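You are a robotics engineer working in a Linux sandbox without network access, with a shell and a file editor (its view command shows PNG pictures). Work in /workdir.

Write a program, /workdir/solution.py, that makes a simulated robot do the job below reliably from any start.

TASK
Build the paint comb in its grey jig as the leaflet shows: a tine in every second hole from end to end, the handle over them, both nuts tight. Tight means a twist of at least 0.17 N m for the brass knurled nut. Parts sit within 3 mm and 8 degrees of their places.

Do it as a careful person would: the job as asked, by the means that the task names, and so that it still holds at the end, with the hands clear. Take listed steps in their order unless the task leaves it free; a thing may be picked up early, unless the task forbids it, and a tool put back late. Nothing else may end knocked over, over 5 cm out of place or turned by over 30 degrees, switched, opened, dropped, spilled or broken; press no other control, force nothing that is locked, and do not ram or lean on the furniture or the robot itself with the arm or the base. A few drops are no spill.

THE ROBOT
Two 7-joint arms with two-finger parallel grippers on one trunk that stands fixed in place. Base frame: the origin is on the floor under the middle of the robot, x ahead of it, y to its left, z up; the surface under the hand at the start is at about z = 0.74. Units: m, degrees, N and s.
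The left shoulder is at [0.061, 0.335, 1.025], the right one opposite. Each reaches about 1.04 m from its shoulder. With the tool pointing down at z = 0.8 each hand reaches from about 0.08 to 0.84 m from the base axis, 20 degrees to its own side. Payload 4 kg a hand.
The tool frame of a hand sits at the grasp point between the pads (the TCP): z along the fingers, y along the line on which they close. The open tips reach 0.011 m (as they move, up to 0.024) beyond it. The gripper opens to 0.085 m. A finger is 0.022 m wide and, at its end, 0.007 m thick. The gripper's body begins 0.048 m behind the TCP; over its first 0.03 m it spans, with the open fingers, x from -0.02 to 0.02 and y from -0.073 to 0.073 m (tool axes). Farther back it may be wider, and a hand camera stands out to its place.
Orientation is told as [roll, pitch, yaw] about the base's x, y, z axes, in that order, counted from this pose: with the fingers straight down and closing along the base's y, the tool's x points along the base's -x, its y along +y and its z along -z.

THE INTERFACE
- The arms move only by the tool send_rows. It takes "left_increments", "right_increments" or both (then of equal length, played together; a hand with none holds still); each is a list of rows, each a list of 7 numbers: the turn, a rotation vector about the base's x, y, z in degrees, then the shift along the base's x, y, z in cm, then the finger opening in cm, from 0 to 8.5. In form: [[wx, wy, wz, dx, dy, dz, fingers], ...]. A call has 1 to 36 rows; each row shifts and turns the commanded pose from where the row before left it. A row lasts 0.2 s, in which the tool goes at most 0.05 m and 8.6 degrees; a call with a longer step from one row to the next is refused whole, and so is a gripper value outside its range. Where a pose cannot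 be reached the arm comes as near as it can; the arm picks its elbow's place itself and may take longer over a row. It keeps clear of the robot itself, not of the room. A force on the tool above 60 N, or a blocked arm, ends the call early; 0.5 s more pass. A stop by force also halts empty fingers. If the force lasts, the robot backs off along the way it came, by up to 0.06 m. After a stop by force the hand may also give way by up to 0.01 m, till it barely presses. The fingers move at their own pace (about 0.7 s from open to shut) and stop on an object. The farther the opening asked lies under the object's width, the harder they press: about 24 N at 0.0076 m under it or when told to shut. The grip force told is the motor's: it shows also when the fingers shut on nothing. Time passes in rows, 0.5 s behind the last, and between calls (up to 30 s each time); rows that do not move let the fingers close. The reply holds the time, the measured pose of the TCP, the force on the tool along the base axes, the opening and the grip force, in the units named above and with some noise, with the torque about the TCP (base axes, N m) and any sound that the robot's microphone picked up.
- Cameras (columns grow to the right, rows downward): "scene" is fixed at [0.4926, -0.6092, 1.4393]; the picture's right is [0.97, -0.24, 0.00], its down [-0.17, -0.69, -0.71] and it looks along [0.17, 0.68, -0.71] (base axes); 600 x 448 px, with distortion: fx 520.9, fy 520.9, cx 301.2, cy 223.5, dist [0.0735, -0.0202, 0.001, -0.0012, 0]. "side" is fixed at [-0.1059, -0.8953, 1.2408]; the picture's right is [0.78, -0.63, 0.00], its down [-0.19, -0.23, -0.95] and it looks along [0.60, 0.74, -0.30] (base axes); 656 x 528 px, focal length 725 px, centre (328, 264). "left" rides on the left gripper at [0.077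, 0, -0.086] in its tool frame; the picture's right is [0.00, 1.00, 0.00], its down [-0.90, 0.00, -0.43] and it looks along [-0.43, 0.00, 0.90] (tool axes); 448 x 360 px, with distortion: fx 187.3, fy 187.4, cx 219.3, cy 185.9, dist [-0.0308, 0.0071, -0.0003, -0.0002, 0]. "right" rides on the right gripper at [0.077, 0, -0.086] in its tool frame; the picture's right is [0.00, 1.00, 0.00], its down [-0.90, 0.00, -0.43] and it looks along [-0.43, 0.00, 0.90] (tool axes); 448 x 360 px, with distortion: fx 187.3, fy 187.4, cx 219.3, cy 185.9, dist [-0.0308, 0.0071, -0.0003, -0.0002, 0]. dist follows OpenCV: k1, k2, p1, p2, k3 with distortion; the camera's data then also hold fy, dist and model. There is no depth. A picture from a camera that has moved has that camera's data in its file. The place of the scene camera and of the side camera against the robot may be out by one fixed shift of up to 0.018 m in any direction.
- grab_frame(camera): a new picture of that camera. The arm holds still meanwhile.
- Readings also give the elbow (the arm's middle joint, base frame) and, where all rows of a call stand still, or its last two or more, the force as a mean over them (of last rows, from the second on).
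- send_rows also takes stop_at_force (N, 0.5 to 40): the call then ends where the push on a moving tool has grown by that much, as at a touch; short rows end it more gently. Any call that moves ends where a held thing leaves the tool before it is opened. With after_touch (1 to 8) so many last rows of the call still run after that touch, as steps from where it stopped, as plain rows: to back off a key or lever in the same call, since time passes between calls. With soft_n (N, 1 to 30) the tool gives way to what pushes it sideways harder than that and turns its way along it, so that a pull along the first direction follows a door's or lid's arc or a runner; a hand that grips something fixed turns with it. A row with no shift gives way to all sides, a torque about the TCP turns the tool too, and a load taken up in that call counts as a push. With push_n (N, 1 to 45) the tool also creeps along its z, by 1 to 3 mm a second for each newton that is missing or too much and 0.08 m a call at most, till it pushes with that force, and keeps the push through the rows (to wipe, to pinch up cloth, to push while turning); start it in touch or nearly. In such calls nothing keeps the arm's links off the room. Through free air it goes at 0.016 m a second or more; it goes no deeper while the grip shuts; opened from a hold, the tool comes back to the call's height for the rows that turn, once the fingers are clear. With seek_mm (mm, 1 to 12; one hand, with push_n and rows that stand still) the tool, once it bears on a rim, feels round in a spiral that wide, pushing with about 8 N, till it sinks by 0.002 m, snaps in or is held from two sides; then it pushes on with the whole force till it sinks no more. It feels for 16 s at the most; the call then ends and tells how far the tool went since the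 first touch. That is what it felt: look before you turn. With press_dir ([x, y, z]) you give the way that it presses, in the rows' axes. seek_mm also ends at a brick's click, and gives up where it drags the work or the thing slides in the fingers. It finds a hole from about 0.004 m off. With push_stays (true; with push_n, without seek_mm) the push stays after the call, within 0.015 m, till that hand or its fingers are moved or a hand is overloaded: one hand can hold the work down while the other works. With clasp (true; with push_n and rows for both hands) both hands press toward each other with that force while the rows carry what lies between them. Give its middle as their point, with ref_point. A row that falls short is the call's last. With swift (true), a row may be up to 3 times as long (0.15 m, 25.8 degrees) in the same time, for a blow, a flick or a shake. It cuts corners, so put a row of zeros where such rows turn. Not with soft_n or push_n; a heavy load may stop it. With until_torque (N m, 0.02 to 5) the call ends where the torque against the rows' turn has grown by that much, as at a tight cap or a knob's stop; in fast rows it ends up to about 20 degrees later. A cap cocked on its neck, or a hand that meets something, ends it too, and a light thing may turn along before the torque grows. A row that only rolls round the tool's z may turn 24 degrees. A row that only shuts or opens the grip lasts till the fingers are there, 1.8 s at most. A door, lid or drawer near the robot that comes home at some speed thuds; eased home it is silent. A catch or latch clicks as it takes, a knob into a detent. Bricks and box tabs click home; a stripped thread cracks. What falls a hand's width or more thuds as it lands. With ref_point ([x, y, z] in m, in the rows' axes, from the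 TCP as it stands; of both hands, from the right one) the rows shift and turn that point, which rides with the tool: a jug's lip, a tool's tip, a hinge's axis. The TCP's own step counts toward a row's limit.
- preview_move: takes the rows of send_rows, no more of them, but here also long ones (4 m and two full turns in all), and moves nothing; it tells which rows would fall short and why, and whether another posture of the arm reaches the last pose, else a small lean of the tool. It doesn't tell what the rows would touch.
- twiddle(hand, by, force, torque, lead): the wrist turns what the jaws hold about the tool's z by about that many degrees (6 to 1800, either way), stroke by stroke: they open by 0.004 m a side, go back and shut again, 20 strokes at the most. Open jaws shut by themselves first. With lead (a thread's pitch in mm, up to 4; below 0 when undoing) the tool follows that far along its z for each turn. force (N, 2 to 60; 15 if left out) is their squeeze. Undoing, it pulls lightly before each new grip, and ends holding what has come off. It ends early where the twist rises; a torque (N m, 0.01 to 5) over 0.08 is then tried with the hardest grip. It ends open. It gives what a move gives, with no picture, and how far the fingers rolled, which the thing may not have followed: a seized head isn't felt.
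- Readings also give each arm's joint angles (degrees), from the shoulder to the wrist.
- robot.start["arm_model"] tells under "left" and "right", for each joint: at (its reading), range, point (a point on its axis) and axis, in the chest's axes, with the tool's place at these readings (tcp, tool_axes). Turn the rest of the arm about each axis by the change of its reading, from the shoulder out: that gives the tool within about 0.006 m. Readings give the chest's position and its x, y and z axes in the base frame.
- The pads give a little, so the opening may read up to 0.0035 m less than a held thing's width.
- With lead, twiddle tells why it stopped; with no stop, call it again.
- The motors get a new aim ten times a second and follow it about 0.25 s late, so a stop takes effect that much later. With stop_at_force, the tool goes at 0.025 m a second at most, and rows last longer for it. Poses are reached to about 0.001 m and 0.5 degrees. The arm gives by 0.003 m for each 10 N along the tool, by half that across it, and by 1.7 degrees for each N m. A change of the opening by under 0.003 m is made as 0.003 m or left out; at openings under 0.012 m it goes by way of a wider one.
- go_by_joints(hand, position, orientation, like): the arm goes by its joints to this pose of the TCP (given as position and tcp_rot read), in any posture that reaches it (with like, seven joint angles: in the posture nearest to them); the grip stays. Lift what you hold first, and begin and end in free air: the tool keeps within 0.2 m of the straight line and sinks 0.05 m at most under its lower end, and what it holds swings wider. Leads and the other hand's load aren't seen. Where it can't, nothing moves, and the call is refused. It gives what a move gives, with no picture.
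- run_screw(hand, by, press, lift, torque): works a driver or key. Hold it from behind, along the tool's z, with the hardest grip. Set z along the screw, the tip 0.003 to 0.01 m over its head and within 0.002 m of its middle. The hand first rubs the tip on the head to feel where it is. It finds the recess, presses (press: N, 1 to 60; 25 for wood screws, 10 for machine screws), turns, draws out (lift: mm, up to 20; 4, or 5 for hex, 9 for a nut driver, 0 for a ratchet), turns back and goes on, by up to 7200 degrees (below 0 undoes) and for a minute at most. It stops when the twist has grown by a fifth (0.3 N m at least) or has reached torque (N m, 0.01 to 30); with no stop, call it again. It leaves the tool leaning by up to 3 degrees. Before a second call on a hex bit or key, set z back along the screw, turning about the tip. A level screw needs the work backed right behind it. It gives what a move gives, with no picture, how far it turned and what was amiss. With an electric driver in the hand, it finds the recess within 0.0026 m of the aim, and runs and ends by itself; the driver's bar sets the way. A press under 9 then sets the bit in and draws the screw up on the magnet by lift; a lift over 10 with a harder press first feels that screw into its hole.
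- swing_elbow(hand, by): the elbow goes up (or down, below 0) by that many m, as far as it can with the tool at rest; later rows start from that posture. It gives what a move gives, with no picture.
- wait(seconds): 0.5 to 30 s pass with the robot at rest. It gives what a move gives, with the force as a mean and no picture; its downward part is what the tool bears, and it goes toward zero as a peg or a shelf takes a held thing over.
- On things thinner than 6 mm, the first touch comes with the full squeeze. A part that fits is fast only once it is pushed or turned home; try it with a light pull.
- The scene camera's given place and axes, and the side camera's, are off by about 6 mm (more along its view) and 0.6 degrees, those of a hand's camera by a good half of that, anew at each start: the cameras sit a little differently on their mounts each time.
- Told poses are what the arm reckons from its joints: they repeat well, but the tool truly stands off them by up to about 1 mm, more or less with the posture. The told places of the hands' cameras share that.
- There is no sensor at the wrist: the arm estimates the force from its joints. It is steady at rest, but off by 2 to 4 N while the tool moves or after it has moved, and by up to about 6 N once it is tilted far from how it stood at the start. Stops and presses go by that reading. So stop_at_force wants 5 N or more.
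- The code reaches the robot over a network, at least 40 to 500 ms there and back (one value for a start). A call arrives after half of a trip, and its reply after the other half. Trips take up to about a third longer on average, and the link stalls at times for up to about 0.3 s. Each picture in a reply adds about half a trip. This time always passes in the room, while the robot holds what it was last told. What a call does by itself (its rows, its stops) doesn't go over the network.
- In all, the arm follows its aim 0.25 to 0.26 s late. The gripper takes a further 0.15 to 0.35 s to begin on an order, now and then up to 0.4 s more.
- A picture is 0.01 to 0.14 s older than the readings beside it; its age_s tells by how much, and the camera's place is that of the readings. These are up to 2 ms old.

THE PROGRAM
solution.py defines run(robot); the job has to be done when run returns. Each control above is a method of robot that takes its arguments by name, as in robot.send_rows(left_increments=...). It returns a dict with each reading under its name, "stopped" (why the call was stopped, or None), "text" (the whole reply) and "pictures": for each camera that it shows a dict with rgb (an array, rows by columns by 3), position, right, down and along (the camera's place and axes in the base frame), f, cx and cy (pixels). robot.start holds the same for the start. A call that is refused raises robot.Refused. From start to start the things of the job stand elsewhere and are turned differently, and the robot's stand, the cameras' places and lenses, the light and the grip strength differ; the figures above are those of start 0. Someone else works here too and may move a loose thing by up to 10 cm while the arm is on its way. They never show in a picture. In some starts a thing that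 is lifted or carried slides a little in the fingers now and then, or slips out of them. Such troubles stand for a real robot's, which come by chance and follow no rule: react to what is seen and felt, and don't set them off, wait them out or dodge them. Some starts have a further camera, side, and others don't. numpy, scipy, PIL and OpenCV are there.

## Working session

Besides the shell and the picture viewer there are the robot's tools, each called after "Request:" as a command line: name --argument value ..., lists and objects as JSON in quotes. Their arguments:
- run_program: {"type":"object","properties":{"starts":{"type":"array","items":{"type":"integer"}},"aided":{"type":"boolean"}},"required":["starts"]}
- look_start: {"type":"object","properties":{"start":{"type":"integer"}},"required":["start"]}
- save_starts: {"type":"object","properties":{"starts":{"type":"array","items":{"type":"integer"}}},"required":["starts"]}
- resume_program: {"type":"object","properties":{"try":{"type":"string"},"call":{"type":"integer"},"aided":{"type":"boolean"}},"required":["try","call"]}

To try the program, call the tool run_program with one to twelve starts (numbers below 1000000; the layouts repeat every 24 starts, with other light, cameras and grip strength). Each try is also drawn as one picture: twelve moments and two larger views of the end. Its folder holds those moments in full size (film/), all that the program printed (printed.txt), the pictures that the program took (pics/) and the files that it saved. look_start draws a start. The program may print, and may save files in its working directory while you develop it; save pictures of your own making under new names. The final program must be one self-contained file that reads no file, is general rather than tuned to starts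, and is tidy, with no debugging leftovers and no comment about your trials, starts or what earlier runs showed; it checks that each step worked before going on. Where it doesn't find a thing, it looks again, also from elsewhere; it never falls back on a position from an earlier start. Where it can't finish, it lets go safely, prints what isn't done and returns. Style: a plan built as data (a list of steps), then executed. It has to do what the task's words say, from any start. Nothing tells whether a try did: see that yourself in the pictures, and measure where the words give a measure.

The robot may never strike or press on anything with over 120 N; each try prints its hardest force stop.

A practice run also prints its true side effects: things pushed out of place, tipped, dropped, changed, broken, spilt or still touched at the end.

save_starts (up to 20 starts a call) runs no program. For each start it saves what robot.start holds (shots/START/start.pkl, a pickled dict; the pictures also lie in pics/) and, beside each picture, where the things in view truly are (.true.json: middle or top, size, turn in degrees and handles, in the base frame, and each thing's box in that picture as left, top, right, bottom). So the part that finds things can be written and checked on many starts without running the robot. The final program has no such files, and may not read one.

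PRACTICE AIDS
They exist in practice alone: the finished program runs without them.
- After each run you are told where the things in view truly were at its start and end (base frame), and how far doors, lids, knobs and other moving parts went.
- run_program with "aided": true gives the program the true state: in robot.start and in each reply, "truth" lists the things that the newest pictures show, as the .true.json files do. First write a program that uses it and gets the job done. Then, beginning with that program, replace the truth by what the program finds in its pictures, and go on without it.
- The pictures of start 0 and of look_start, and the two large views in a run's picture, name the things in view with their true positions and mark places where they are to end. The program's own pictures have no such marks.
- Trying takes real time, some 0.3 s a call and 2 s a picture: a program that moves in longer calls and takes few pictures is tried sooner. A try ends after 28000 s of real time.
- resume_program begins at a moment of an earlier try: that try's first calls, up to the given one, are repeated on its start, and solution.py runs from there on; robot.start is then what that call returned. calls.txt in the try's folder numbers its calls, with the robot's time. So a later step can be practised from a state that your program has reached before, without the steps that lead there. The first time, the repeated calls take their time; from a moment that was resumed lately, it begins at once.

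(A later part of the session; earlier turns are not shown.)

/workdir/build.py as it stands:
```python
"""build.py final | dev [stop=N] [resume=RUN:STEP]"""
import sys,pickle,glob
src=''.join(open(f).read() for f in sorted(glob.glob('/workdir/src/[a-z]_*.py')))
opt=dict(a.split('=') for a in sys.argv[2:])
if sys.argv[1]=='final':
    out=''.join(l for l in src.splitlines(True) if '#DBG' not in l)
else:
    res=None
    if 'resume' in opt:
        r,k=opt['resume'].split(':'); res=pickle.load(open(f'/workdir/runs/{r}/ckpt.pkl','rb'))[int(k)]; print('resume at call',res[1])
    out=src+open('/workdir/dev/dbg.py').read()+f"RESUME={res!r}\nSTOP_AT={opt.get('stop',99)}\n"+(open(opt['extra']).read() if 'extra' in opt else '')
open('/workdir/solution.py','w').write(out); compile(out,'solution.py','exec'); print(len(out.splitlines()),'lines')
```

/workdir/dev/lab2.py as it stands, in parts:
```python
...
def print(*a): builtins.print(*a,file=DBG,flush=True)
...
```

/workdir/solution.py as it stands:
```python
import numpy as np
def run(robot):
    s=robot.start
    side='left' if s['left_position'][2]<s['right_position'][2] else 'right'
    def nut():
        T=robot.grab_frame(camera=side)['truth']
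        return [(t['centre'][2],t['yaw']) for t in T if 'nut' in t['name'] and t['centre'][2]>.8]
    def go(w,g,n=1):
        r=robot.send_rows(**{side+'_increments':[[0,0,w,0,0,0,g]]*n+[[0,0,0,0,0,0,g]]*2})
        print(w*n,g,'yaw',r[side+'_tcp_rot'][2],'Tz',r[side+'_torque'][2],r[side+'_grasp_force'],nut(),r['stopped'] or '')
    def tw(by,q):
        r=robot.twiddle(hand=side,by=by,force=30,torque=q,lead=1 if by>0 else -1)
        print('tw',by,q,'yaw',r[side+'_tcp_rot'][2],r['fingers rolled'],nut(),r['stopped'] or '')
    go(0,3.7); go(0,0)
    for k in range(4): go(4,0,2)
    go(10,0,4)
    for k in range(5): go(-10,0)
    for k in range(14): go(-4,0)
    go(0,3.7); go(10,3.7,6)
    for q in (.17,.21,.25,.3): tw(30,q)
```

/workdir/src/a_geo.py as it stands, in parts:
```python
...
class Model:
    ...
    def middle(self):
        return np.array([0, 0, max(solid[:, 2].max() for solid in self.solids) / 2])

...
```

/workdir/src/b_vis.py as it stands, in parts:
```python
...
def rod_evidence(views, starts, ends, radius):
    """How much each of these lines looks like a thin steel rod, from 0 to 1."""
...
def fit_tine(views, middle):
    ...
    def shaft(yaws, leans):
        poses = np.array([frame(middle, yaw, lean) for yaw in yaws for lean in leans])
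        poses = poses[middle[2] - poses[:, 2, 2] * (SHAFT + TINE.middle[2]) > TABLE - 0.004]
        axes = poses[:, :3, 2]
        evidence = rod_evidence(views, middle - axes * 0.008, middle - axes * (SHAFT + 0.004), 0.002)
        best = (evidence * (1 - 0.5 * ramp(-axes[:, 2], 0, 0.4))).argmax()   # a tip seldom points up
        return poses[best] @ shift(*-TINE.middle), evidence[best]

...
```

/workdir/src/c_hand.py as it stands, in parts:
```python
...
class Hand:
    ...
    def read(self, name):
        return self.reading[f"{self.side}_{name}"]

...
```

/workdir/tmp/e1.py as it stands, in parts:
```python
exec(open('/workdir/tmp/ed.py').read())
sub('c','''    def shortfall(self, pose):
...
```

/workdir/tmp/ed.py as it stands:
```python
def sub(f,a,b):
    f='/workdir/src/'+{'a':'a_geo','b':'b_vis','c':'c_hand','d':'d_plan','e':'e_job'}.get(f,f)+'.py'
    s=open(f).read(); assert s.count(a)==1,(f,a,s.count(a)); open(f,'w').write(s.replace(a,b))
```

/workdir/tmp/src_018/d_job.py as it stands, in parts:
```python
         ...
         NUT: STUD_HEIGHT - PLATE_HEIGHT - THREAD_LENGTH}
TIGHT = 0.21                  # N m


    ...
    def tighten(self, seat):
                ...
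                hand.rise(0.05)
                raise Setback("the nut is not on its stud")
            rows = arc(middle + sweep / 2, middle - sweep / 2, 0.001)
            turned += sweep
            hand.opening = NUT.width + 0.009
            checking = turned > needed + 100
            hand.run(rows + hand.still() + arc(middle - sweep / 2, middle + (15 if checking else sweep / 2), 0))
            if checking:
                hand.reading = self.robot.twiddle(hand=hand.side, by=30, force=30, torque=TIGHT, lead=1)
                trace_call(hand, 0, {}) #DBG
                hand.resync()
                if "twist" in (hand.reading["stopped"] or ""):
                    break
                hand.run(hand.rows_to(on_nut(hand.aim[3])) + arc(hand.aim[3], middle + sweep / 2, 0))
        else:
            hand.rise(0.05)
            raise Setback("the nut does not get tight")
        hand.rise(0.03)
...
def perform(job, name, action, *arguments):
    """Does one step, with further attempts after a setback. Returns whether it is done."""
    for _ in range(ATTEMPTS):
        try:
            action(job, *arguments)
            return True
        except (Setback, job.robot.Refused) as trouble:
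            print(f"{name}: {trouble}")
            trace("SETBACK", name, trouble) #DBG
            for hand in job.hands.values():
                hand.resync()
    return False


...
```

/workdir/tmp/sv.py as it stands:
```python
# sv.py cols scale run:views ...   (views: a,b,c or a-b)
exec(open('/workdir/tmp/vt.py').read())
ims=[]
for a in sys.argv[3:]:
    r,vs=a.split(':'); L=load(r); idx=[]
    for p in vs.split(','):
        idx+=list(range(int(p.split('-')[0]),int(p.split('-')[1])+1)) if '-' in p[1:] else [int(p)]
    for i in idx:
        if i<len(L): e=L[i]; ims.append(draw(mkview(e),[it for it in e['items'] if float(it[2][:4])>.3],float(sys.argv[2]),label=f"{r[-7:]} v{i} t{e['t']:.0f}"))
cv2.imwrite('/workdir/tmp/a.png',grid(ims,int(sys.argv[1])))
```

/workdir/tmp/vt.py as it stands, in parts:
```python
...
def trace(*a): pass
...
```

```bash
cd /workdir; python - <<'E'
exec(open('tmp/ed.py').read())
sub('b',"""        poses = poses[middle[2] - poses[:, 2, 2] * (SHAFT + TINE.middle[2]) > TABLE - 0.004]
        axes = poses[:, :3, 2]
        evidence = rod_evidence(views, middle - axes * 0.008, middle - axes * (SHAFT + 0.004), 0.002)
""","""        axes = poses[:, :3, 2]
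        evidence = rod_evidence(views, middle - axes * 0.008, middle - axes * (SHAFT + 0.004), 0.002)
        evidence *= middle[2] - axes[:, 2] * (SHAFT + TINE.middle[2]) > TABLE - 0.004
""")
E
python build.py final; grep -nE "trace|DBG|checkpoint|brief|remember|print\(" solution.py; awk 'length>120{print FILENAME": "FNR}' solution.py; python - <<'E'
import ast,re
src=open('/workdir/solution.py').read(); t=ast.parse(src)
names=set()
for n in ast.walk(t):
    if isinstance(n,(ast.FunctionDef,ast.ClassDef)): names.add(n.name)
    elif isinstance(n,ast.Name) and isinstance(n.ctx,ast.Store): names.add(n.id)
    elif isinstance(n,ast.Attribute) and isinstance(n.ctx,ast.Store): names.add(n.attr)
    elif isinstance(n,(ast.Import,ast.ImportFrom)): names|={a.asname or a.name for a in n.names}
print('used once:',[n for n in names if len(re.findall(r'\b'+re.escape(n)+r'\b',src))<2])
for f in ast.walk(t):
    if isinstance(f,ast.FunctionDef):
        st={n.id for n in ast.walk(f) if isinstance(n,ast.Name) and isinstance(n.ctx,ast.Store)}|{a.arg for a in f.args.args}
        ld={n.id for n in ast.walk(f) if isinstance(n,ast.Name) and isinstance(n.ctx,ast.Load)}
        u=st-ld-{'_','self'}
        if u: print(f.name,u)
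E
```

```text
1771 lines
1758:            print(f"{name}: {trouble}")
1767:            print("Not done:", "; ".join(name for name, *_ in PLAN[number:]))
1770:        print("The comb is built.")
used once: []
viewpoint {'ending'}
```

```bash
cd /workdir; for r in runs/02[45]_* runs/032_* runs/045_*; do python - $r <<'E'
import sys,re,numpy as np
t=open(sys.argv[1]+'/debug.txt').read()
g={s:[float(m) for m in re.findall(r' %s 1 \(.* w 0\.024\d ([0-9.]+) j7'%s,t) if float(m)>5] for s in 'lr'}
print(sys.argv[1][5:],{s:round(float(np.median(v))) for s,v in g.items() if v},re.findall(r'rolled: ([0-9]+)',t),end=' | ')
E
done
```

```text
024_start101 {'l': 20} ['30', '30', '2', '30', '30', '18'] | 024_start103 {'l': 20, 'r': 20} ['30', '30', '30', '17', '30', '17'] | 024_start106 {'l': 30, 'r': 30} ['2', '2'] | 024_start110 {'l': 24, 'r': 24} ['2', '2'] | 024_start113 {'l': 20, 'r': 20} ['19', '18'] | 024_start118 {'l': 30} ['1', '0'] | 032_start485 {'l': 25} ['2', '2'] | 032_start487 {'l': 29, 'r': 29} ['2', '1'] | 032_start488 {'l': 21, 'r': 21} ['17', '2'] | 032_start490 {'l': 26, 'r': 26} ['1', '1'] | 032_start494 {'l': 24, 'r': 24} ['19', '2'] | 032_start496 {'l': 30, 'r': 31} ['1', '2'] | 032_start497 {'l': 21} [] | 032_start498 {'l': 24, 'r': 23} ['2', '17'] | 032_start499 {'l': 23} ['2', '2'] | 032_start500 {'l': 34} ['2', '1'] | 032_start501 {'l': 41, 'r': 41} ['2', '1'] | 032_start503 {'l': 37, 'r': 36} ['2', '2'] | 045_start720 {'l': 25, 'r': 25} ['17', '18'] | 045_start721 {'l': 30, 'r': 30} ['2', '0'] | 045_start722 {'l': 41, 'r': 41} ['2', '2'] | 045_start723 {'l': 29, 'r': 29} ['1', '1'] | 045_start724 {'l': 39, 'r': 39} ['2', '2'] | 045_start726 {'l': 21} ['19', '1'] | 045_start729 {'l': 24} ['2', '0'] | 045_start731 {'l': 38, 'r': 37} ['1', '2'] | 045_start732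 {'l': 27, 'r': 28} ['2', '2'] | 045_start733 {'l': 31, 'r': 30} ['2', '2'] | 045_start735 {'l': 38} ['18', '2'] | 045_start742 {'l': 20} ['17', '2'] | Traceback (most recent call last):
  File "<stdin>", line 2, in <module>
FileNotFoundError: [Errno 2] No such file or directory: 'runs/025_start240/debug.txt'
Traceback (most recent call last):
  File "<stdin>", line 2, in <module>
FileNotFoundError: [Errno 2] No such file or directory: 'runs/025_start241/debug.txt'
Traceback (most recent call last):
  File "<stdin>", line 2, in <module>
FileNotFoundError: [Errno 2] No such file or directory: 'runs/025_start242/debug.txt'
Traceback (most recent call last):
  File "<stdin>", line 2, in <module>
FileNotFoundError: [Errno 2] No such file or directory: 'runs/025_start243/debug.txt'
Traceback (most recent call last):
  File "<stdin>", line 2, in <module>
FileNotFoundError: [Errno 2] No such file or directory: 'runs/025_start244/debug.txt'
Traceback (most recent call last):
  File "<stdin>", line 2, in <module>
FileNotFoundError: [Errno 2] No such file or directory: 'runs/025_start246/debug.txt'
Traceback (most recent call last):
  File "<stdin>", line 2, in <module>
FileNotFoundError: [Errno 2] No such file or directory: 'runs/025_start248/debug.txt'
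Traceback (most recent call last):
  File "<stdin>", line 2, in <module>
FileNotFoundError: [Errno 2] No such file or directory: 'runs/025_start249/debug.txt'
Traceback (most recent call last):
  File "<stdin>", line 2, in <module>
FileNotFoundError: [Errno 2] No such file or directory: 'runs/025_start251/debug.txt'
Traceback (most recent call last):
  File "<stdin>", line 2, in <module>
FileNotFoundError: [Errno 2] No such file or directory: 'runs/025_start252/debug.txt'
Traceback (most recent call last):
  File "<stdin>", line 2, in <module>
FileNotFoundError: [Errno 2] No such file or directory: 'runs/025_start253/debug.txt'
Traceback (most recent call last):
  File "<stdin>", line 2, in <module>
FileNotFoundError: [Errno 2] No such file or directory: 'runs/025_start255/debug.txt'
```

```bash
cd /workdir; python - <<'E'
exec(open('tmp/ed.py').read())
sub('e',"TIGHT = 0.21                  # N m\n","TIGHT = (0.21, 0.18)          # N m: the twist that a nut has to stand at first, and if the fingers keep sliding on it\n")
sub('e',"""                hand.reading = self.robot.twiddle(hand=hand.side, by=30, force=30, torque=TIGHT, lead=1)
""","""                torque = float(np.interp(turned - needed, (400, 1000), TIGHT))
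                hand.reading = self.robot.twiddle(hand=hand.side, by=30, force=30, torque=torque, lead=1)
""")
sub('e',"""        except (Setback, job.robot.Refused) as trouble:
""","""        except (Setback, job.robot.Refused, ValueError, cv2.error) as trouble:   # the last two: a fit that broke down
""")
sub('e',"""            trace("SETBACK", name, trouble) #DBG
""","""            trace("SETBACK", name, trouble, "" if isinstance(trouble, Setback) else traceback.format_exc()) #DBG
""")
E
python build.py final; awk 'length>120{print FILENAME": "FNR}' solution.py; cp solution.py tmp/final_v3.py; python build.py dev
```

```text
1772 lines
1860 lines
```

Request:
run_program --starts '[965,967,968,970,974,976,977,978,979,980,981,983]'

```text
start 965: the program ran to its end; ended at 778 s after 367 calls; force stops 0; side effects: none; picture: runs/048_start965/film.png
truly, at the start (base frame, m): grey comb jig middle [0.668, 0.065, 0.77], turned 166.0 degrees; drilled comb bar middle [0.632, 0.348, 0.772], turned 172.0 degrees; green-headed tine middle [0.578, -0.105, 0.78], turned -90.0 degrees; green-headed tine middle [0.628, -0.105, 0.78], turned -90.0 degrees; green-headed tine middle [0.678, -0.105, 0.78], turned -90.0 degrees; green-headed tine middle [0.728, -0.105, 0.78], turned -90.0 degrees; green-headed tine middle [0.778, -0.105, 0.78], turned -90.0 degrees; teal comb handle middle [0.664, 0.543, 0.771], turned 177.0 degrees; brass knurled nut middle [0.628, -0.195, 0.754], turned -90.0 degrees; brass knurled nut middle [0.742, -0.064, 0.754], turned -54.0 degrees; comb tine board middle [0.678, -0.15, 0.769], turned -90.0 degrees; comb bar board middle [0.662, 0.449, 0.744], turned -100.0 degrees
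truly, at the end (base frame, m): grey comb jig middle [0.668, 0.065, 0.77], turned 166.0 degrees; drilled comb bar middle [0.668, 0.065, 0.815], turned 166.0 degrees; green-headed tine middle [0.599, 0.081, 0.789], turned -90.0 degrees; green-headed tine middle [0.634, 0.073, 0.789], turned -92.0 degrees; green-headed tine middle [0.667, 0.065, 0.789], turned -120.0 degrees; green-headed tine middle [0.701, 0.056, 0.789], turned -60.0 degrees; green-headed tine middle [0.736, 0.048, 0.789], turned -89.0 degrees; teal comb handle middle [0.667, 0.065, 0.83], turned 166.0 degrees; brass knurled nut middle [0.759, 0.042, 0.832], turned -113.0 degrees; brass knurled nut middle [0.576, 0.087, 0.832], turned -29.0 degrees; comb bar board middle [0.662, 0.449, 0.744], turned -100.0 degrees
The comb is built.

start 967: the program ran to its end; ended at 869 s after 372 calls; force stops 0; side effects: none; picture: runs/048_start967/film.png
truly, at the start (base frame, m): grey comb jig middle [0.728, 0.1, 0.77], turned -90.0 degrees; drilled comb bar middle [0.73, 0.299, 0.772], turned -6.0 degrees; green-headed tine middle [0.621, -0.147, 0.78], turned -100.0 degrees; green-headed tine middle [0.671, -0.155, 0.78], turned -100.0 degrees; green-headed tine middle [0.72, -0.164, 0.78], turned -100.0 degrees; green-headed tine middle [0.769, -0.172, 0.78], turned -100.0 degrees; green-headed tine middle [0.819, -0.181, 0.78], turned -100.0 degrees; teal comb handle middle [0.677, 0.494, 0.768], turned -29.0 degrees; brass knurled nut middle [0.673, -0.209, 0.754], turned 128.0 degrees; brass knurled nut middle [0.768, -0.231, 0.754], turned -94.0 degrees; comb tine board middle [0.712, -0.208, 0.769], turned -100.0 degrees
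truly, at the end (base frame, m): grey comb jig middle [0.728, 0.1, 0.77], turned -90.0 degrees; drilled comb bar middle [0.728, 0.101, 0.815], turned -90.0 degrees; green-headed tine middle [0.728, 0.101, 0.789], turned -85.0 degrees; green-headed tine middle [0.729, 0.171, 0.789], turned -142.0 degrees; green-headed tine middle [0.728, 0.136, 0.789], turned -103.0 degrees; green-headed tine middle [0.728, 0.066, 0.789], turned -75.0 degrees; green-headed tine middle [0.728, 0.031, 0.789], turned -71.0 degrees; teal comb handle middle [0.728, 0.102, 0.83], turned -90.0 degrees; brass knurled nut middle [0.728, 0.195, 0.832], turned 118.0 degrees; brass knurled nut middle [0.728, 0.007, 0.832], turned -112.0 degrees; comb bar board middle [0.727, 0.394, 0.744], turned -89.0 degrees
The comb is built.

start 968: the program ran to its end; ended at 828 s after 368 calls; force stops 0; side effects: none; picture: runs/048_start968/film.png
truly, at the start (base frame, m): grey comb jig middle [0.684, 0.16, 0.77], turned 21.0 degrees; drilled comb bar middle [0.671, 0.466, 0.772], turned -1.0 degrees; green-headed tine middle [0.575, -0.072, 0.78], turned -93.0 degrees; green-headed tine middle [0.625, -0.075, 0.78], turned -93.0 degrees; green-headed tine middle [0.675, -0.078, 0.78], turned -93.0 degrees; green-headed tine middle [0.725, -0.081, 0.78], turned -93.0 degrees; green-headed tine middle [0.775, -0.084, 0.78], turned -93.0 degrees; teal comb handle middle [0.645, 0.554, 0.771], turned -25.0 degrees; brass knurled nut middle [0.618, -0.146, 0.754], turned -28.0 degrees; brass knurled nut middle [0.729, -0.142, 0.754], turned -115.0 degrees; comb tine board middle [0.672, -0.123, 0.769], turned -93.0 degrees
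truly, at the end (base frame, m): grey comb jig middle [0.684, 0.16, 0.77], turned 21.0 degrees; drilled comb bar middle [0.684, 0.159, 0.815], turned 21.0 degrees; green-headed tine middle [0.749, 0.185, 0.789], turned -89.0 degrees; green-headed tine middle [0.618, 0.134, 0.789], turned -87.0 degrees; green-headed tine middle [0.65, 0.147, 0.789], turned -27.0 degrees; green-headed tine middle [0.683, 0.159, 0.789], turned -113.0 degrees; green-headed tine middle [0.716, 0.173, 0.789], turned -87.0 degrees; teal comb handle middle [0.684, 0.159, 0.83], turned 21.0 degrees; brass knurled nut middle [0.596, 0.125, 0.832], turned -18.0 degrees; brass knurled nut middle [0.771, 0.194, 0.832], turned -115.0 degrees; comb bar board middle [0.672, 0.516, 0.744], turned -91.0 degrees
set the handle over the tines: the handle is not where it was seen
The comb is built.

start 970: the program ran to its end; ended at 727 s after 383 calls; force stops 0; side effects: none; picture: runs/048_start970/film.png
truly, at the start (base frame, m): grey comb jig middle [0.677, 0.07, 0.77], turned -177.0 degrees; drilled comb bar middle [0.615, 0.375, 0.772], turned 108.0 degrees; green-headed tine middle [0.565, -0.075, 0.78], turned -90.0 degrees; green-headed tine middle [0.615, -0.075, 0.78], turned -90.0 degrees; green-headed tine middle [0.665, -0.075, 0.78], turned -90.0 degrees; green-headed tine middle [0.715, -0.075, 0.78], turned -90.0 degrees; green-headed tine middle [0.765, -0.075, 0.78], turned -90.0 degrees; teal comb handle middle [0.756, 0.466, 0.768], turned 89.0 degrees; brass knurled nut middle [0.615, -0.165, 0.754], turned -90.0 degrees; brass knurled nut middle [0.715, -0.125, 0.754], turned -70.0 degrees; comb tine board middle [0.665, -0.12, 0.769], turned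 -90.0 degrees
truly, at the end (base frame, m): grey comb jig middle [0.677, 0.07, 0.77], turned -177.0 degrees; drilled comb bar middle [0.676, 0.071, 0.815], turned -177.0 degrees; green-headed tine middle [0.746, 0.075, 0.789], turned 41.0 degrees; green-headed tine middle [0.606, 0.067, 0.789], turned -45.0 degrees; green-headed tine middle [0.641, 0.069, 0.789], turned -71.0 degrees; green-headed tine middle [0.676, 0.071, 0.789], turned -96.0 degrees; green-headed tine middle [0.712, 0.073, 0.789], turned -55.0 degrees; teal comb handle middle [0.676, 0.071, 0.83], turned 3.0 degrees; brass knurled nut middle [0.77, 0.076, 0.832], turned -110.0 degrees; brass knurled nut middle [0.582, 0.066, 0.832], turned -117.0 degrees; comb bar board middle [0.647, 0.484, 0.744], turned -79.0 degrees
The comb is built.

start 974: the program ran to its end; ended at 688 s after 332 calls; force stops 0; side effects: none; picture: runs/048_start974/film.png
truly, at the start (base frame, m): grey comb jig middle [0.678, 0.15, 0.77], turned -90.0 degrees; drilled comb bar middle [0.679, 0.423, 0.772], turned 2.0 degrees; green-headed tine middle [0.572, -0.117, 0.78], turned -95.0 degrees; green-headed tine middle [0.622, -0.121, 0.78], turned -95.0 degrees; green-headed tine middle [0.672, -0.125, 0.78], turned -95.0 degrees; green-headed tine middle [0.722, -0.129, 0.78], turned -95.0 degrees; green-headed tine middle [0.771, -0.132, 0.78], turned -95.0 degrees; teal comb handle middle [0.616, 0.575, 0.768], turned -143.0 degrees; brass knurled nut middle [0.616, -0.025, 0.745], turned -24.0 degrees; brass knurled nut middle [0.714, -0.218, 0.754], turned -95.0 degrees; comb tine board middle [0.668, -0.169, 0.769], turned -95.0 degrees
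truly, at the end (base frame, m): grey comb jig middle [0.678, 0.15, 0.77], turned -90.0 degrees; drilled comb bar middle [0.677, 0.151, 0.815], turned -90.0 degrees; green-headed tine middle [0.677, 0.116, 0.789], turned -90.0 degrees; green-headed tine middle [0.677, 0.221, 0.789], turned -96.0 degrees; green-headed tine middle [0.677, 0.186, 0.789], turned -72.0 degrees; green-headed tine middle [0.677, 0.15, 0.789], turned -48.0 degrees; green-headed tine middle [0.677, 0.08, 0.789], turned -5.0 degrees; teal comb handle middle [0.677, 0.151, 0.83], turned 90.0 degrees; brass knurled nut middle [0.677, 0.245, 0.832], turned -54.0 degrees; brass knurled nut middle [0.677, 0.057, 0.832], turned -88.0 degrees; comb bar board middle [0.639, 0.456, 0.744], turned -94.0 degrees
The comb is built.

start 976: the program ran to its end; ended at 647 s after 312 calls; force stops 0; side effects: none; picture: runs/048_start976/film.png
truly, at the start (base frame, m): grey comb jig middle [0.628, 0.15, 0.77], turned -90.0 degrees; drilled comb bar middle [0.568, 0.411, 0.772], turned -164.0 degrees; green-headed tine middle [0.531, -0.15, 0.78], turned -88.0 degrees; green-headed tine middle [0.581, -0.149, 0.78], turned -88.0 degrees; green-headed tine middle [0.631, -0.147, 0.78], turned -88.0 degrees; green-headed tine middle [0.681, -0.146, 0.78], turned -88.0 degrees; green-headed tine middle [0.731, -0.144, 0.78], turned -88.0 degrees; teal comb handle middle [0.596, 0.489, 0.771], turned 3.0 degrees; brass knurled nut middle [0.573, -0.189, 0.754], turned 85.0 degrees; brass knurled nut middle [0.676, -0.213, 0.754], turned 8.0 degrees; comb tine board middle [0.632, -0.192, 0.769], turned -88.0 degrees
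truly, at the end (base frame, m): grey comb jig middle [0.628, 0.15, 0.77], turned -90.0 degrees; drilled comb bar middle [0.628, 0.15, 0.815], turned 90.0 degrees; green-headed tine middle [0.628, 0.08, 0.789], turned -129.0 degrees; green-headed tine middle [0.628, 0.15, 0.789], turned -75.0 degrees; green-headed tine middle [0.627, 0.219, 0.789], turned -137.0 degrees; green-headed tine middle [0.628, 0.185, 0.789], turned -83.0 degrees; green-headed tine middle [0.627, 0.114, 0.789], turned -101.0 degrees; teal comb handle middle [0.627, 0.151, 0.83], turned -90.0 degrees; brass knurled nut middle [0.627, 0.244, 0.832], turned 142.0 degrees; brass knurled nut middle [0.628, 0.056, 0.832], turned -36.0 degrees; comb bar board middle [0.598, 0.449, 0.744], turned -87.0 degrees
The comb is built.

start 977: the program ran to its end; ended at 616 s after 313 calls; force stops 0; side effects: none; picture: runs/048_start977/film.png
truly, at the start (base frame, m): grey comb jig middle [0.628, 0.25, 0.77], turned -90.0 degrees; drilled comb bar middle [0.563, 0.54, 0.772], turned 179.0 degrees; green-headed tine middle [0.552, -0.054, 0.78], turned -88.0 degrees; green-headed tine middle [0.602, -0.052, 0.78], turned -88.0 degrees; green-headed tine middle [0.652, -0.051, 0.78], turned -88.0 degrees; green-headed tine middle [0.702, -0.049, 0.78], turned -88.0 degrees; green-headed tine middle [0.752, -0.047, 0.78], turned -88.0 degrees; teal comb handle middle [0.593, 0.598, 0.771], turned 177.0 degrees; brass knurled nut middle [0.605, -0.142, 0.754], turned -88.0 degrees; brass knurled nut middle [0.705, -0.139, 0.754], turned -88.0 degrees; comb tine board middle [0.653, -0.096, 0.769], turned -88.0 degrees
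truly, at the end (base frame, m): grey comb jig middle [0.628, 0.25, 0.77], turned -90.0 degrees; drilled comb bar middle [0.627, 0.251, 0.815], turned 90.0 degrees; green-headed tine middle [0.628, 0.215, 0.789], turned -77.0 degrees; green-headed tine middle [0.627, 0.286, 0.789], turned -76.0 degrees; green-headed tine middle [0.627, 0.32, 0.789], turned 18.0 degrees; green-headed tine middle [0.628, 0.251, 0.789], turned -11.0 degrees; green-headed tine middle [0.628, 0.181, 0.789], turned -46.0 degrees; teal comb handle middle [0.627, 0.251, 0.83], turned 90.0 degrees; brass knurled nut middle [0.628, 0.157, 0.832], turned -74.0 degrees; comb bar board middle [0.617, 0.567, 0.744], turned -88.0 degrees
The comb is built.

start 978: the program ran to its end; ended at 780 s after 342 calls; force stops 0; side effects: none; picture: runs/048_start978/film.png
truly, at the start (base frame, m): grey comb jig middle [0.678, 0.05, 0.77], turned -90.0 degrees; drilled comb bar middle [0.625, 0.311, 0.772], turned -12.0 degrees; green-headed tine middle [0.572, -0.182, 0.78], turned -91.0 degrees; green-headed tine middle [0.622, -0.183, 0.78], turned -91.0 degrees; green-headed tine middle [0.672, -0.183, 0.78], turned -91.0 degrees; green-headed tine middle [0.722, -0.184, 0.78], turned -91.0 degrees; green-headed tine middle [0.772, -0.185, 0.78], turned -91.0 degrees; teal comb handle middle [0.653, 0.435, 0.771], turned -148.0 degrees; brass knurled nut middle [0.621, -0.273, 0.754], turned -91.0 degrees; brass knurled nut middle [0.716, -0.218, 0.754], turned -91.0 degrees; comb tine board middle [0.671, -0.228, 0.769], turned -91.0 degrees; comb bar board middle [0.661, 0.374, 0.744], turned -96.0 degrees; comb leaflet middle [0.946, 0.005, 0.873], turned -91.0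 degrees
truly, at the end (base frame, m): grey comb jig middle [0.678, 0.05, 0.77], turned -90.0 degrees; drilled comb bar middle [0.678, 0.049, 0.815], turned -90.0 degrees; green-headed tine middle [0.678, -0.021, 0.789], turned -15.0 degrees; green-headed tine middle [0.677, 0.049, 0.789], turned -75.0 degrees; green-headed tine middle [0.677, 0.119, 0.789], turned -164.0 degrees; green-headed tine middle [0.677, 0.084, 0.789], turned -75.0 degrees; green-headed tine middle [0.677, 0.014, 0.789], turned -74.0 degrees; teal comb handle middle [0.677, 0.049, 0.83], turned 90.0 degrees; brass knurled nut middle [0.678, -0.045, 0.832], turned -82.0 degrees; brass knurled nut middle [0.677, 0.143, 0.832], turned -143.0 degrees; comb bar board middle [0.661, 0.374, 0.744], turned -96.0 degrees
set the second nut on its stud: the nut slipped out of the fingers
The comb is built.

start 979: the program ran to its end; ended at 858 s after 426 calls; force stops 0; side effects: none; picture: runs/048_start979/film.png
truly, at the start (base frame, m): grey comb jig middle [0.628, 0.2, 0.77], turned -90.0 degrees; drilled comb bar middle [0.594, 0.397, 0.772], turned 18.0 degrees; green-headed tine middle [0.528, -0.055, 0.78], turned -90.0 degrees; green-headed tine middle [0.578, -0.055, 0.78], turned -90.0 degrees; green-headed tine middle [0.628, -0.055, 0.78], turned -90.0 degrees; green-headed tine middle [0.678, -0.055, 0.78], turned -90.0 degrees; green-headed tine middle [0.728, -0.055, 0.78], turned -90.0 degrees; teal comb handle middle [0.567, 0.563, 0.768], turned -55.0 degrees; brass knurled nut middle [0.578, -0.145, 0.754], turned -90.0 degrees; brass knurled nut middle [0.673, -0.015, 0.754], turned -155.0 degrees; comb tine board middle [0.628, -0.1, 0.769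], turned -90.0 degrees
truly, at the end (base frame, m): grey comb jig middle [0.628, 0.2, 0.77], turned -90.0 degrees; drilled comb bar middle [0.628, 0.199, 0.815], turned -90.0 degrees; green-headed tine middle [0.628, 0.129, 0.789], turned -123.0 degrees; green-headed tine middle [0.628, 0.235, 0.789], turned 146.0 degrees; green-headed tine middle [0.627, 0.269, 0.789], turned -2.0 degrees; green-headed tine middle [0.627, 0.2, 0.789], turned -31.0 degrees; green-headed tine middle [0.627, 0.164, 0.789], turned -105.0 degrees; teal comb handle middle [0.627, 0.199, 0.83], turned -90.0 degrees; brass knurled nut middle [0.628, 0.105, 0.832], turned -135.0 degrees; brass knurled nut middle [0.627, 0.293, 0.832], turned -83.0 degrees; comb bar board middle [0.628, 0.5, 0.744], turned -90.0 degrees
lay the bar in the jig: the bar slipped out of the fingers
lay the bar in the jig: the bar was laid down for a better grip
lay the bar in the jig: the bar slipped out of the fingers
set the second nut on its stud: the nut slipped out of the fingers
set the second nut on its stud: the nut slipped out of the fingers
The comb is built.

start 980: the program ran to its end; ended at 686 s after 331 calls; force stops 0; side effects: none; picture: runs/048_start980/film.png
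truly, at the start (base frame, m): grey comb jig middle [0.678, 0.2, 0.77], turned -90.0 degrees; drilled comb bar middle [0.685, 0.404, 0.772], turned 21.0 degrees; green-headed tine middle [0.571, -0.086, 0.78], turned -87.0 degrees; green-headed tine middle [0.621, -0.084, 0.78], turned -87.0 degrees; green-headed tine middle [0.671, -0.082, 0.78], turned -87.0 degrees; green-headed tine middle [0.721, -0.08, 0.78], turned -87.0 degrees; green-headed tine middle [0.771, -0.077, 0.78], turned -87.0 degrees; teal comb handle middle [0.673, 0.572, 0.771], turned -156.0 degrees; brass knurled nut middle [0.625, -0.174, 0.754], turned -87.0 degrees; brass knurled nut middle [0.725, -0.169, 0.754], turned -87.0 degrees; comb bar board middle [0.653, 0.494, 0.744], turned -79.0 degrees; comb tine board middle [0.673, -0.127, 0.769], turned -87.0 degrees
truly, at the end (base frame, m): grey comb jig middle [0.678, 0.2, 0.77], turned -90.0 degrees; drilled comb bar middle [0.677, 0.199, 0.815], turned -90.0 degrees; green-headed tine middle [0.678, 0.13, 0.789], turned -76.0 degrees; green-headed tine middle [0.677, 0.199, 0.789], turned -85.0 degrees; green-headed tine middle [0.677, 0.269, 0.789], turned -117.0 degrees; green-headed tine middle [0.677, 0.234, 0.789], turned -75.0 degrees; green-headed tine middle [0.678, 0.164, 0.789], turned -67.0 degrees; teal comb handle middle [0.677, 0.199, 0.83], turned 90.0 degrees; brass knurled nut middle [0.678, 0.105, 0.832], turned -77.0 degrees; brass knurled nut middle [0.677, 0.293, 0.832], turned 8.0 degrees; comb bar board middle [0.653, 0.494, 0.744], turned -79.0 degrees
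set the first nut on its stud: the nut slipped out of the fingers
The comb is built.

start 981: the program ran to its end; ended at 734 s after 349 calls; force stops 0; side effects: none; picture: runs/048_start981/film.png
truly, at the start (base frame, m): grey comb jig middle [0.628, 0.15, 0.77], turned -90.0 degrees; drilled comb bar middle [0.647, 0.327, 0.77], turned -7.0 degrees; green-headed tine middle [0.529, -0.087, 0.78], turned -91.0 degrees; green-headed tine middle [0.579, -0.088, 0.78], turned -91.0 degrees; green-headed tine middle [0.629, -0.089, 0.78], turned -91.0 degrees; green-headed tine middle [0.679, -0.09, 0.78], turned -91.0 degrees; green-headed tine middle [0.729, -0.092, 0.78], turned -91.0 degrees; teal comb handle middle [0.643, 0.574, 0.768], turned -112.0 degrees; brass knurled nut middle [0.582, -0.051, 0.754], turned -94.0 degrees; brass knurled nut middle [0.687, -0.151, 0.754], turned 126.0 degrees; comb tine board middle [0.628, -0.134, 0.769], turned -91.0 degrees; comb bar board middle [0.614, 0.45, 0.744], turned -87.0 degrees; comb leaflet middle [0.893, 0.15, 0.873], turned -90.0 degrees
truly, at the end (base frame, m): grey comb jig middle [0.628, 0.15, 0.77], turned -90.0 degrees; drilled comb bar middle [0.628, 0.151, 0.815], turned -90.0 degrees; green-headed tine middle [0.628, 0.116, 0.789], turned -56.0 degrees; green-headed tine middle [0.628, 0.185, 0.789], turned -49.0 degrees; green-headed tine middle [0.628, 0.22, 0.789], turned 172.0 degrees; green-headed tine middle [0.628, 0.151, 0.789], turned -75.0 degrees; green-headed tine middle [0.628, 0.08, 0.789], turned 39.0 degrees; teal comb handle middle [0.628, 0.151, 0.83], turned 90.0 degrees; brass knurled nut middle [0.628, 0.245, 0.832], turned -63.0 degrees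; brass knurled nut middle [0.628, 0.057, 0.832], turned 99.0 degrees; comb bar board middle [0.614, 0.45, 0.744], turned -87.0 degrees
set the first nut on its stud: the nut slipped out of the fingers
The comb is built.

start 983: the program ran to its end; ended at 912 s after 381 calls; force stops 0; side effects: none; picture: runs/048_start983/film.png
truly, at the start (base frame, m): grey comb jig middle [0.728, 0.15, 0.77], turned -90.0 degrees; drilled comb bar middle [0.684, 0.381, 0.772], turned 6.0 degrees; green-headed tine middle [0.629, -0.134, 0.78], turned -92.0 degrees; green-headed tine middle [0.678, -0.136, 0.78], turned -92.0 degrees; green-headed tine middle [0.728, -0.137, 0.78], turned -92.0 degrees; green-headed tine middle [0.778, -0.139, 0.78], turned -92.0 degrees; green-headed tine middle [0.828, -0.141, 0.78], turned -92.0 degrees; teal comb handle middle [0.715, 0.558, 0.768], turned 75.0 degrees; brass knurled nut middle [0.676, -0.226, 0.754], turned -92.0 degrees; brass knurled nut middle [0.775, -0.229, 0.754], turned -92.0 degrees; comb tine board middle [0.727, -0.182, 0.769], turned -92.0 degrees
truly, at the end (base frame, m): grey comb jig middle [0.728, 0.15, 0.77], turned -90.0 degrees; drilled comb bar middle [0.728, 0.151, 0.815], turned -90.0 degrees; green-headed tine middle [0.729, 0.116, 0.789], turned -76.0 degrees; green-headed tine middle [0.729, 0.186, 0.789], turned -70.0 degrees; green-headed tine middle [0.728, 0.221, 0.789], turned -158.0 degrees; green-headed tine middle [0.729, 0.151, 0.789], turned -113.0 degrees; green-headed tine middle [0.729, 0.081, 0.789], turned -46.0 degrees; teal comb handle middle [0.728, 0.152, 0.83], turned -91.0 degrees; brass knurled nut middle [0.729, 0.245, 0.832], turned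 -64.0 degrees; brass knurled nut middle [0.728, 0.057, 0.832], turned -75.0 degrees; comb bar board middle [0.678, 0.431, 0.744], turned -84.0 degrees
The comb is built.
```

```bash
cd /workdir; grep -l Traceback runs/048_*/debug.txt; grep -E "STEP 1[0-3]|sits nut|rolled" runs/048_start977/debug.txt | sed -E 's/ l 0 .*\[fingers/ [fingers/; s/ r 0 .*\[fingers/ [fingers/' | cut -c1-170; n=$(grep -E "   view" runs/048_start977/debug.txt | tail -1 | awk '{print $NF}'); echo $n; k=$(grep -B400 "STEP 12" runs/048_start977/debug.txt | grep "   view" | tail -1 | awk '{print $NF}'); python tmp/sv.py 2 1.5 048_start977:$((k-1)),$k,$((n-1)),$n; grep -ho "rolled: [0-9]*" runs/048_*/debug.txt | sort | uniq -c
```

```text
 265.0 #170 STEP 10 set the first nut on its stud
 300.8 #193 sits nut (-0.0 0.2 -0.4|-0.0 0.0 0.0) 0.88
 300.8 #193 STEP 11 tighten the first nut
 425.7 #234    [fingers rolled: 0.0, strokes: 2, stopped: the twist at the wrist rose to the torque asked for]
 438.2 #241 sits nut (0.1 -0.9 0.1|-0.0 0.0 0.0) 0.83
 438.2 #241 STEP 12 set the second nut on its stud
 471.9 #263 sits nut (1.1 1.8 0.9|-0.0 0.0 0.0) 0.85
 471.9 #263 STEP 13 tighten the second nut
 599.8 #305    [fingers rolled: 0.0, strokes: 2, stopped: the twist at the wrist rose to the torque asked for]
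 611.8 #312 sits nut (-0.5 0.7 0.1|0.0 0.0 0.0) 0.84
83
      3 rolled: 0
      8 rolled: 1
      3 rolled: 17
      1 rolled: 18
      9 rolled: 2
```

View /workdir/tmp/a.png

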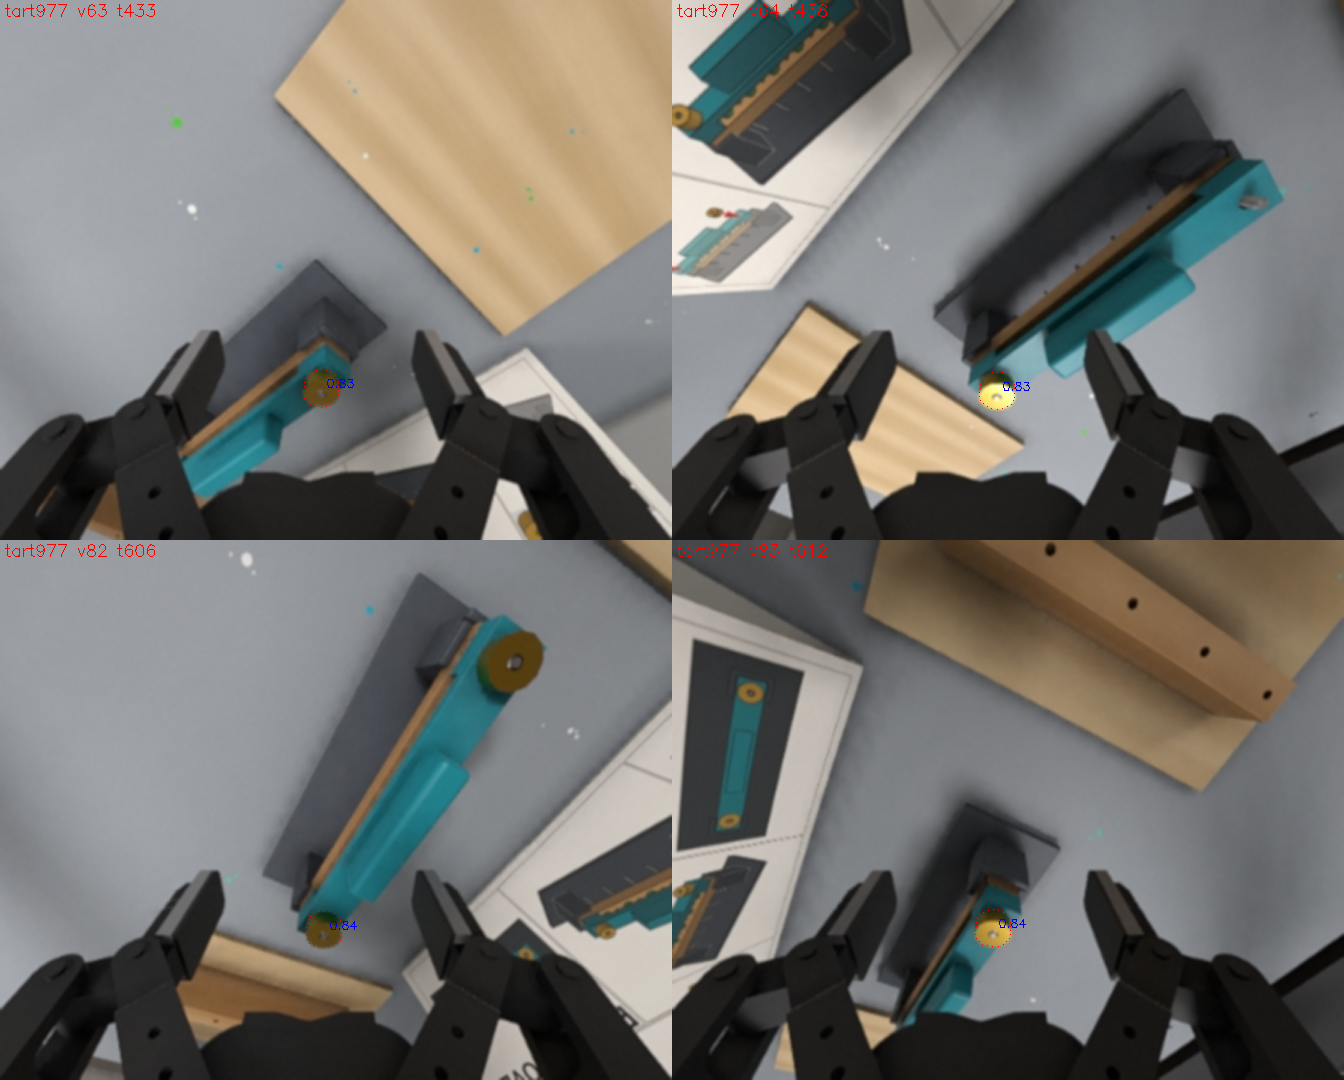

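```bash
cd /workdir; python build.py dev extra=dev/droplab.py
```

```text
1906 lines
```

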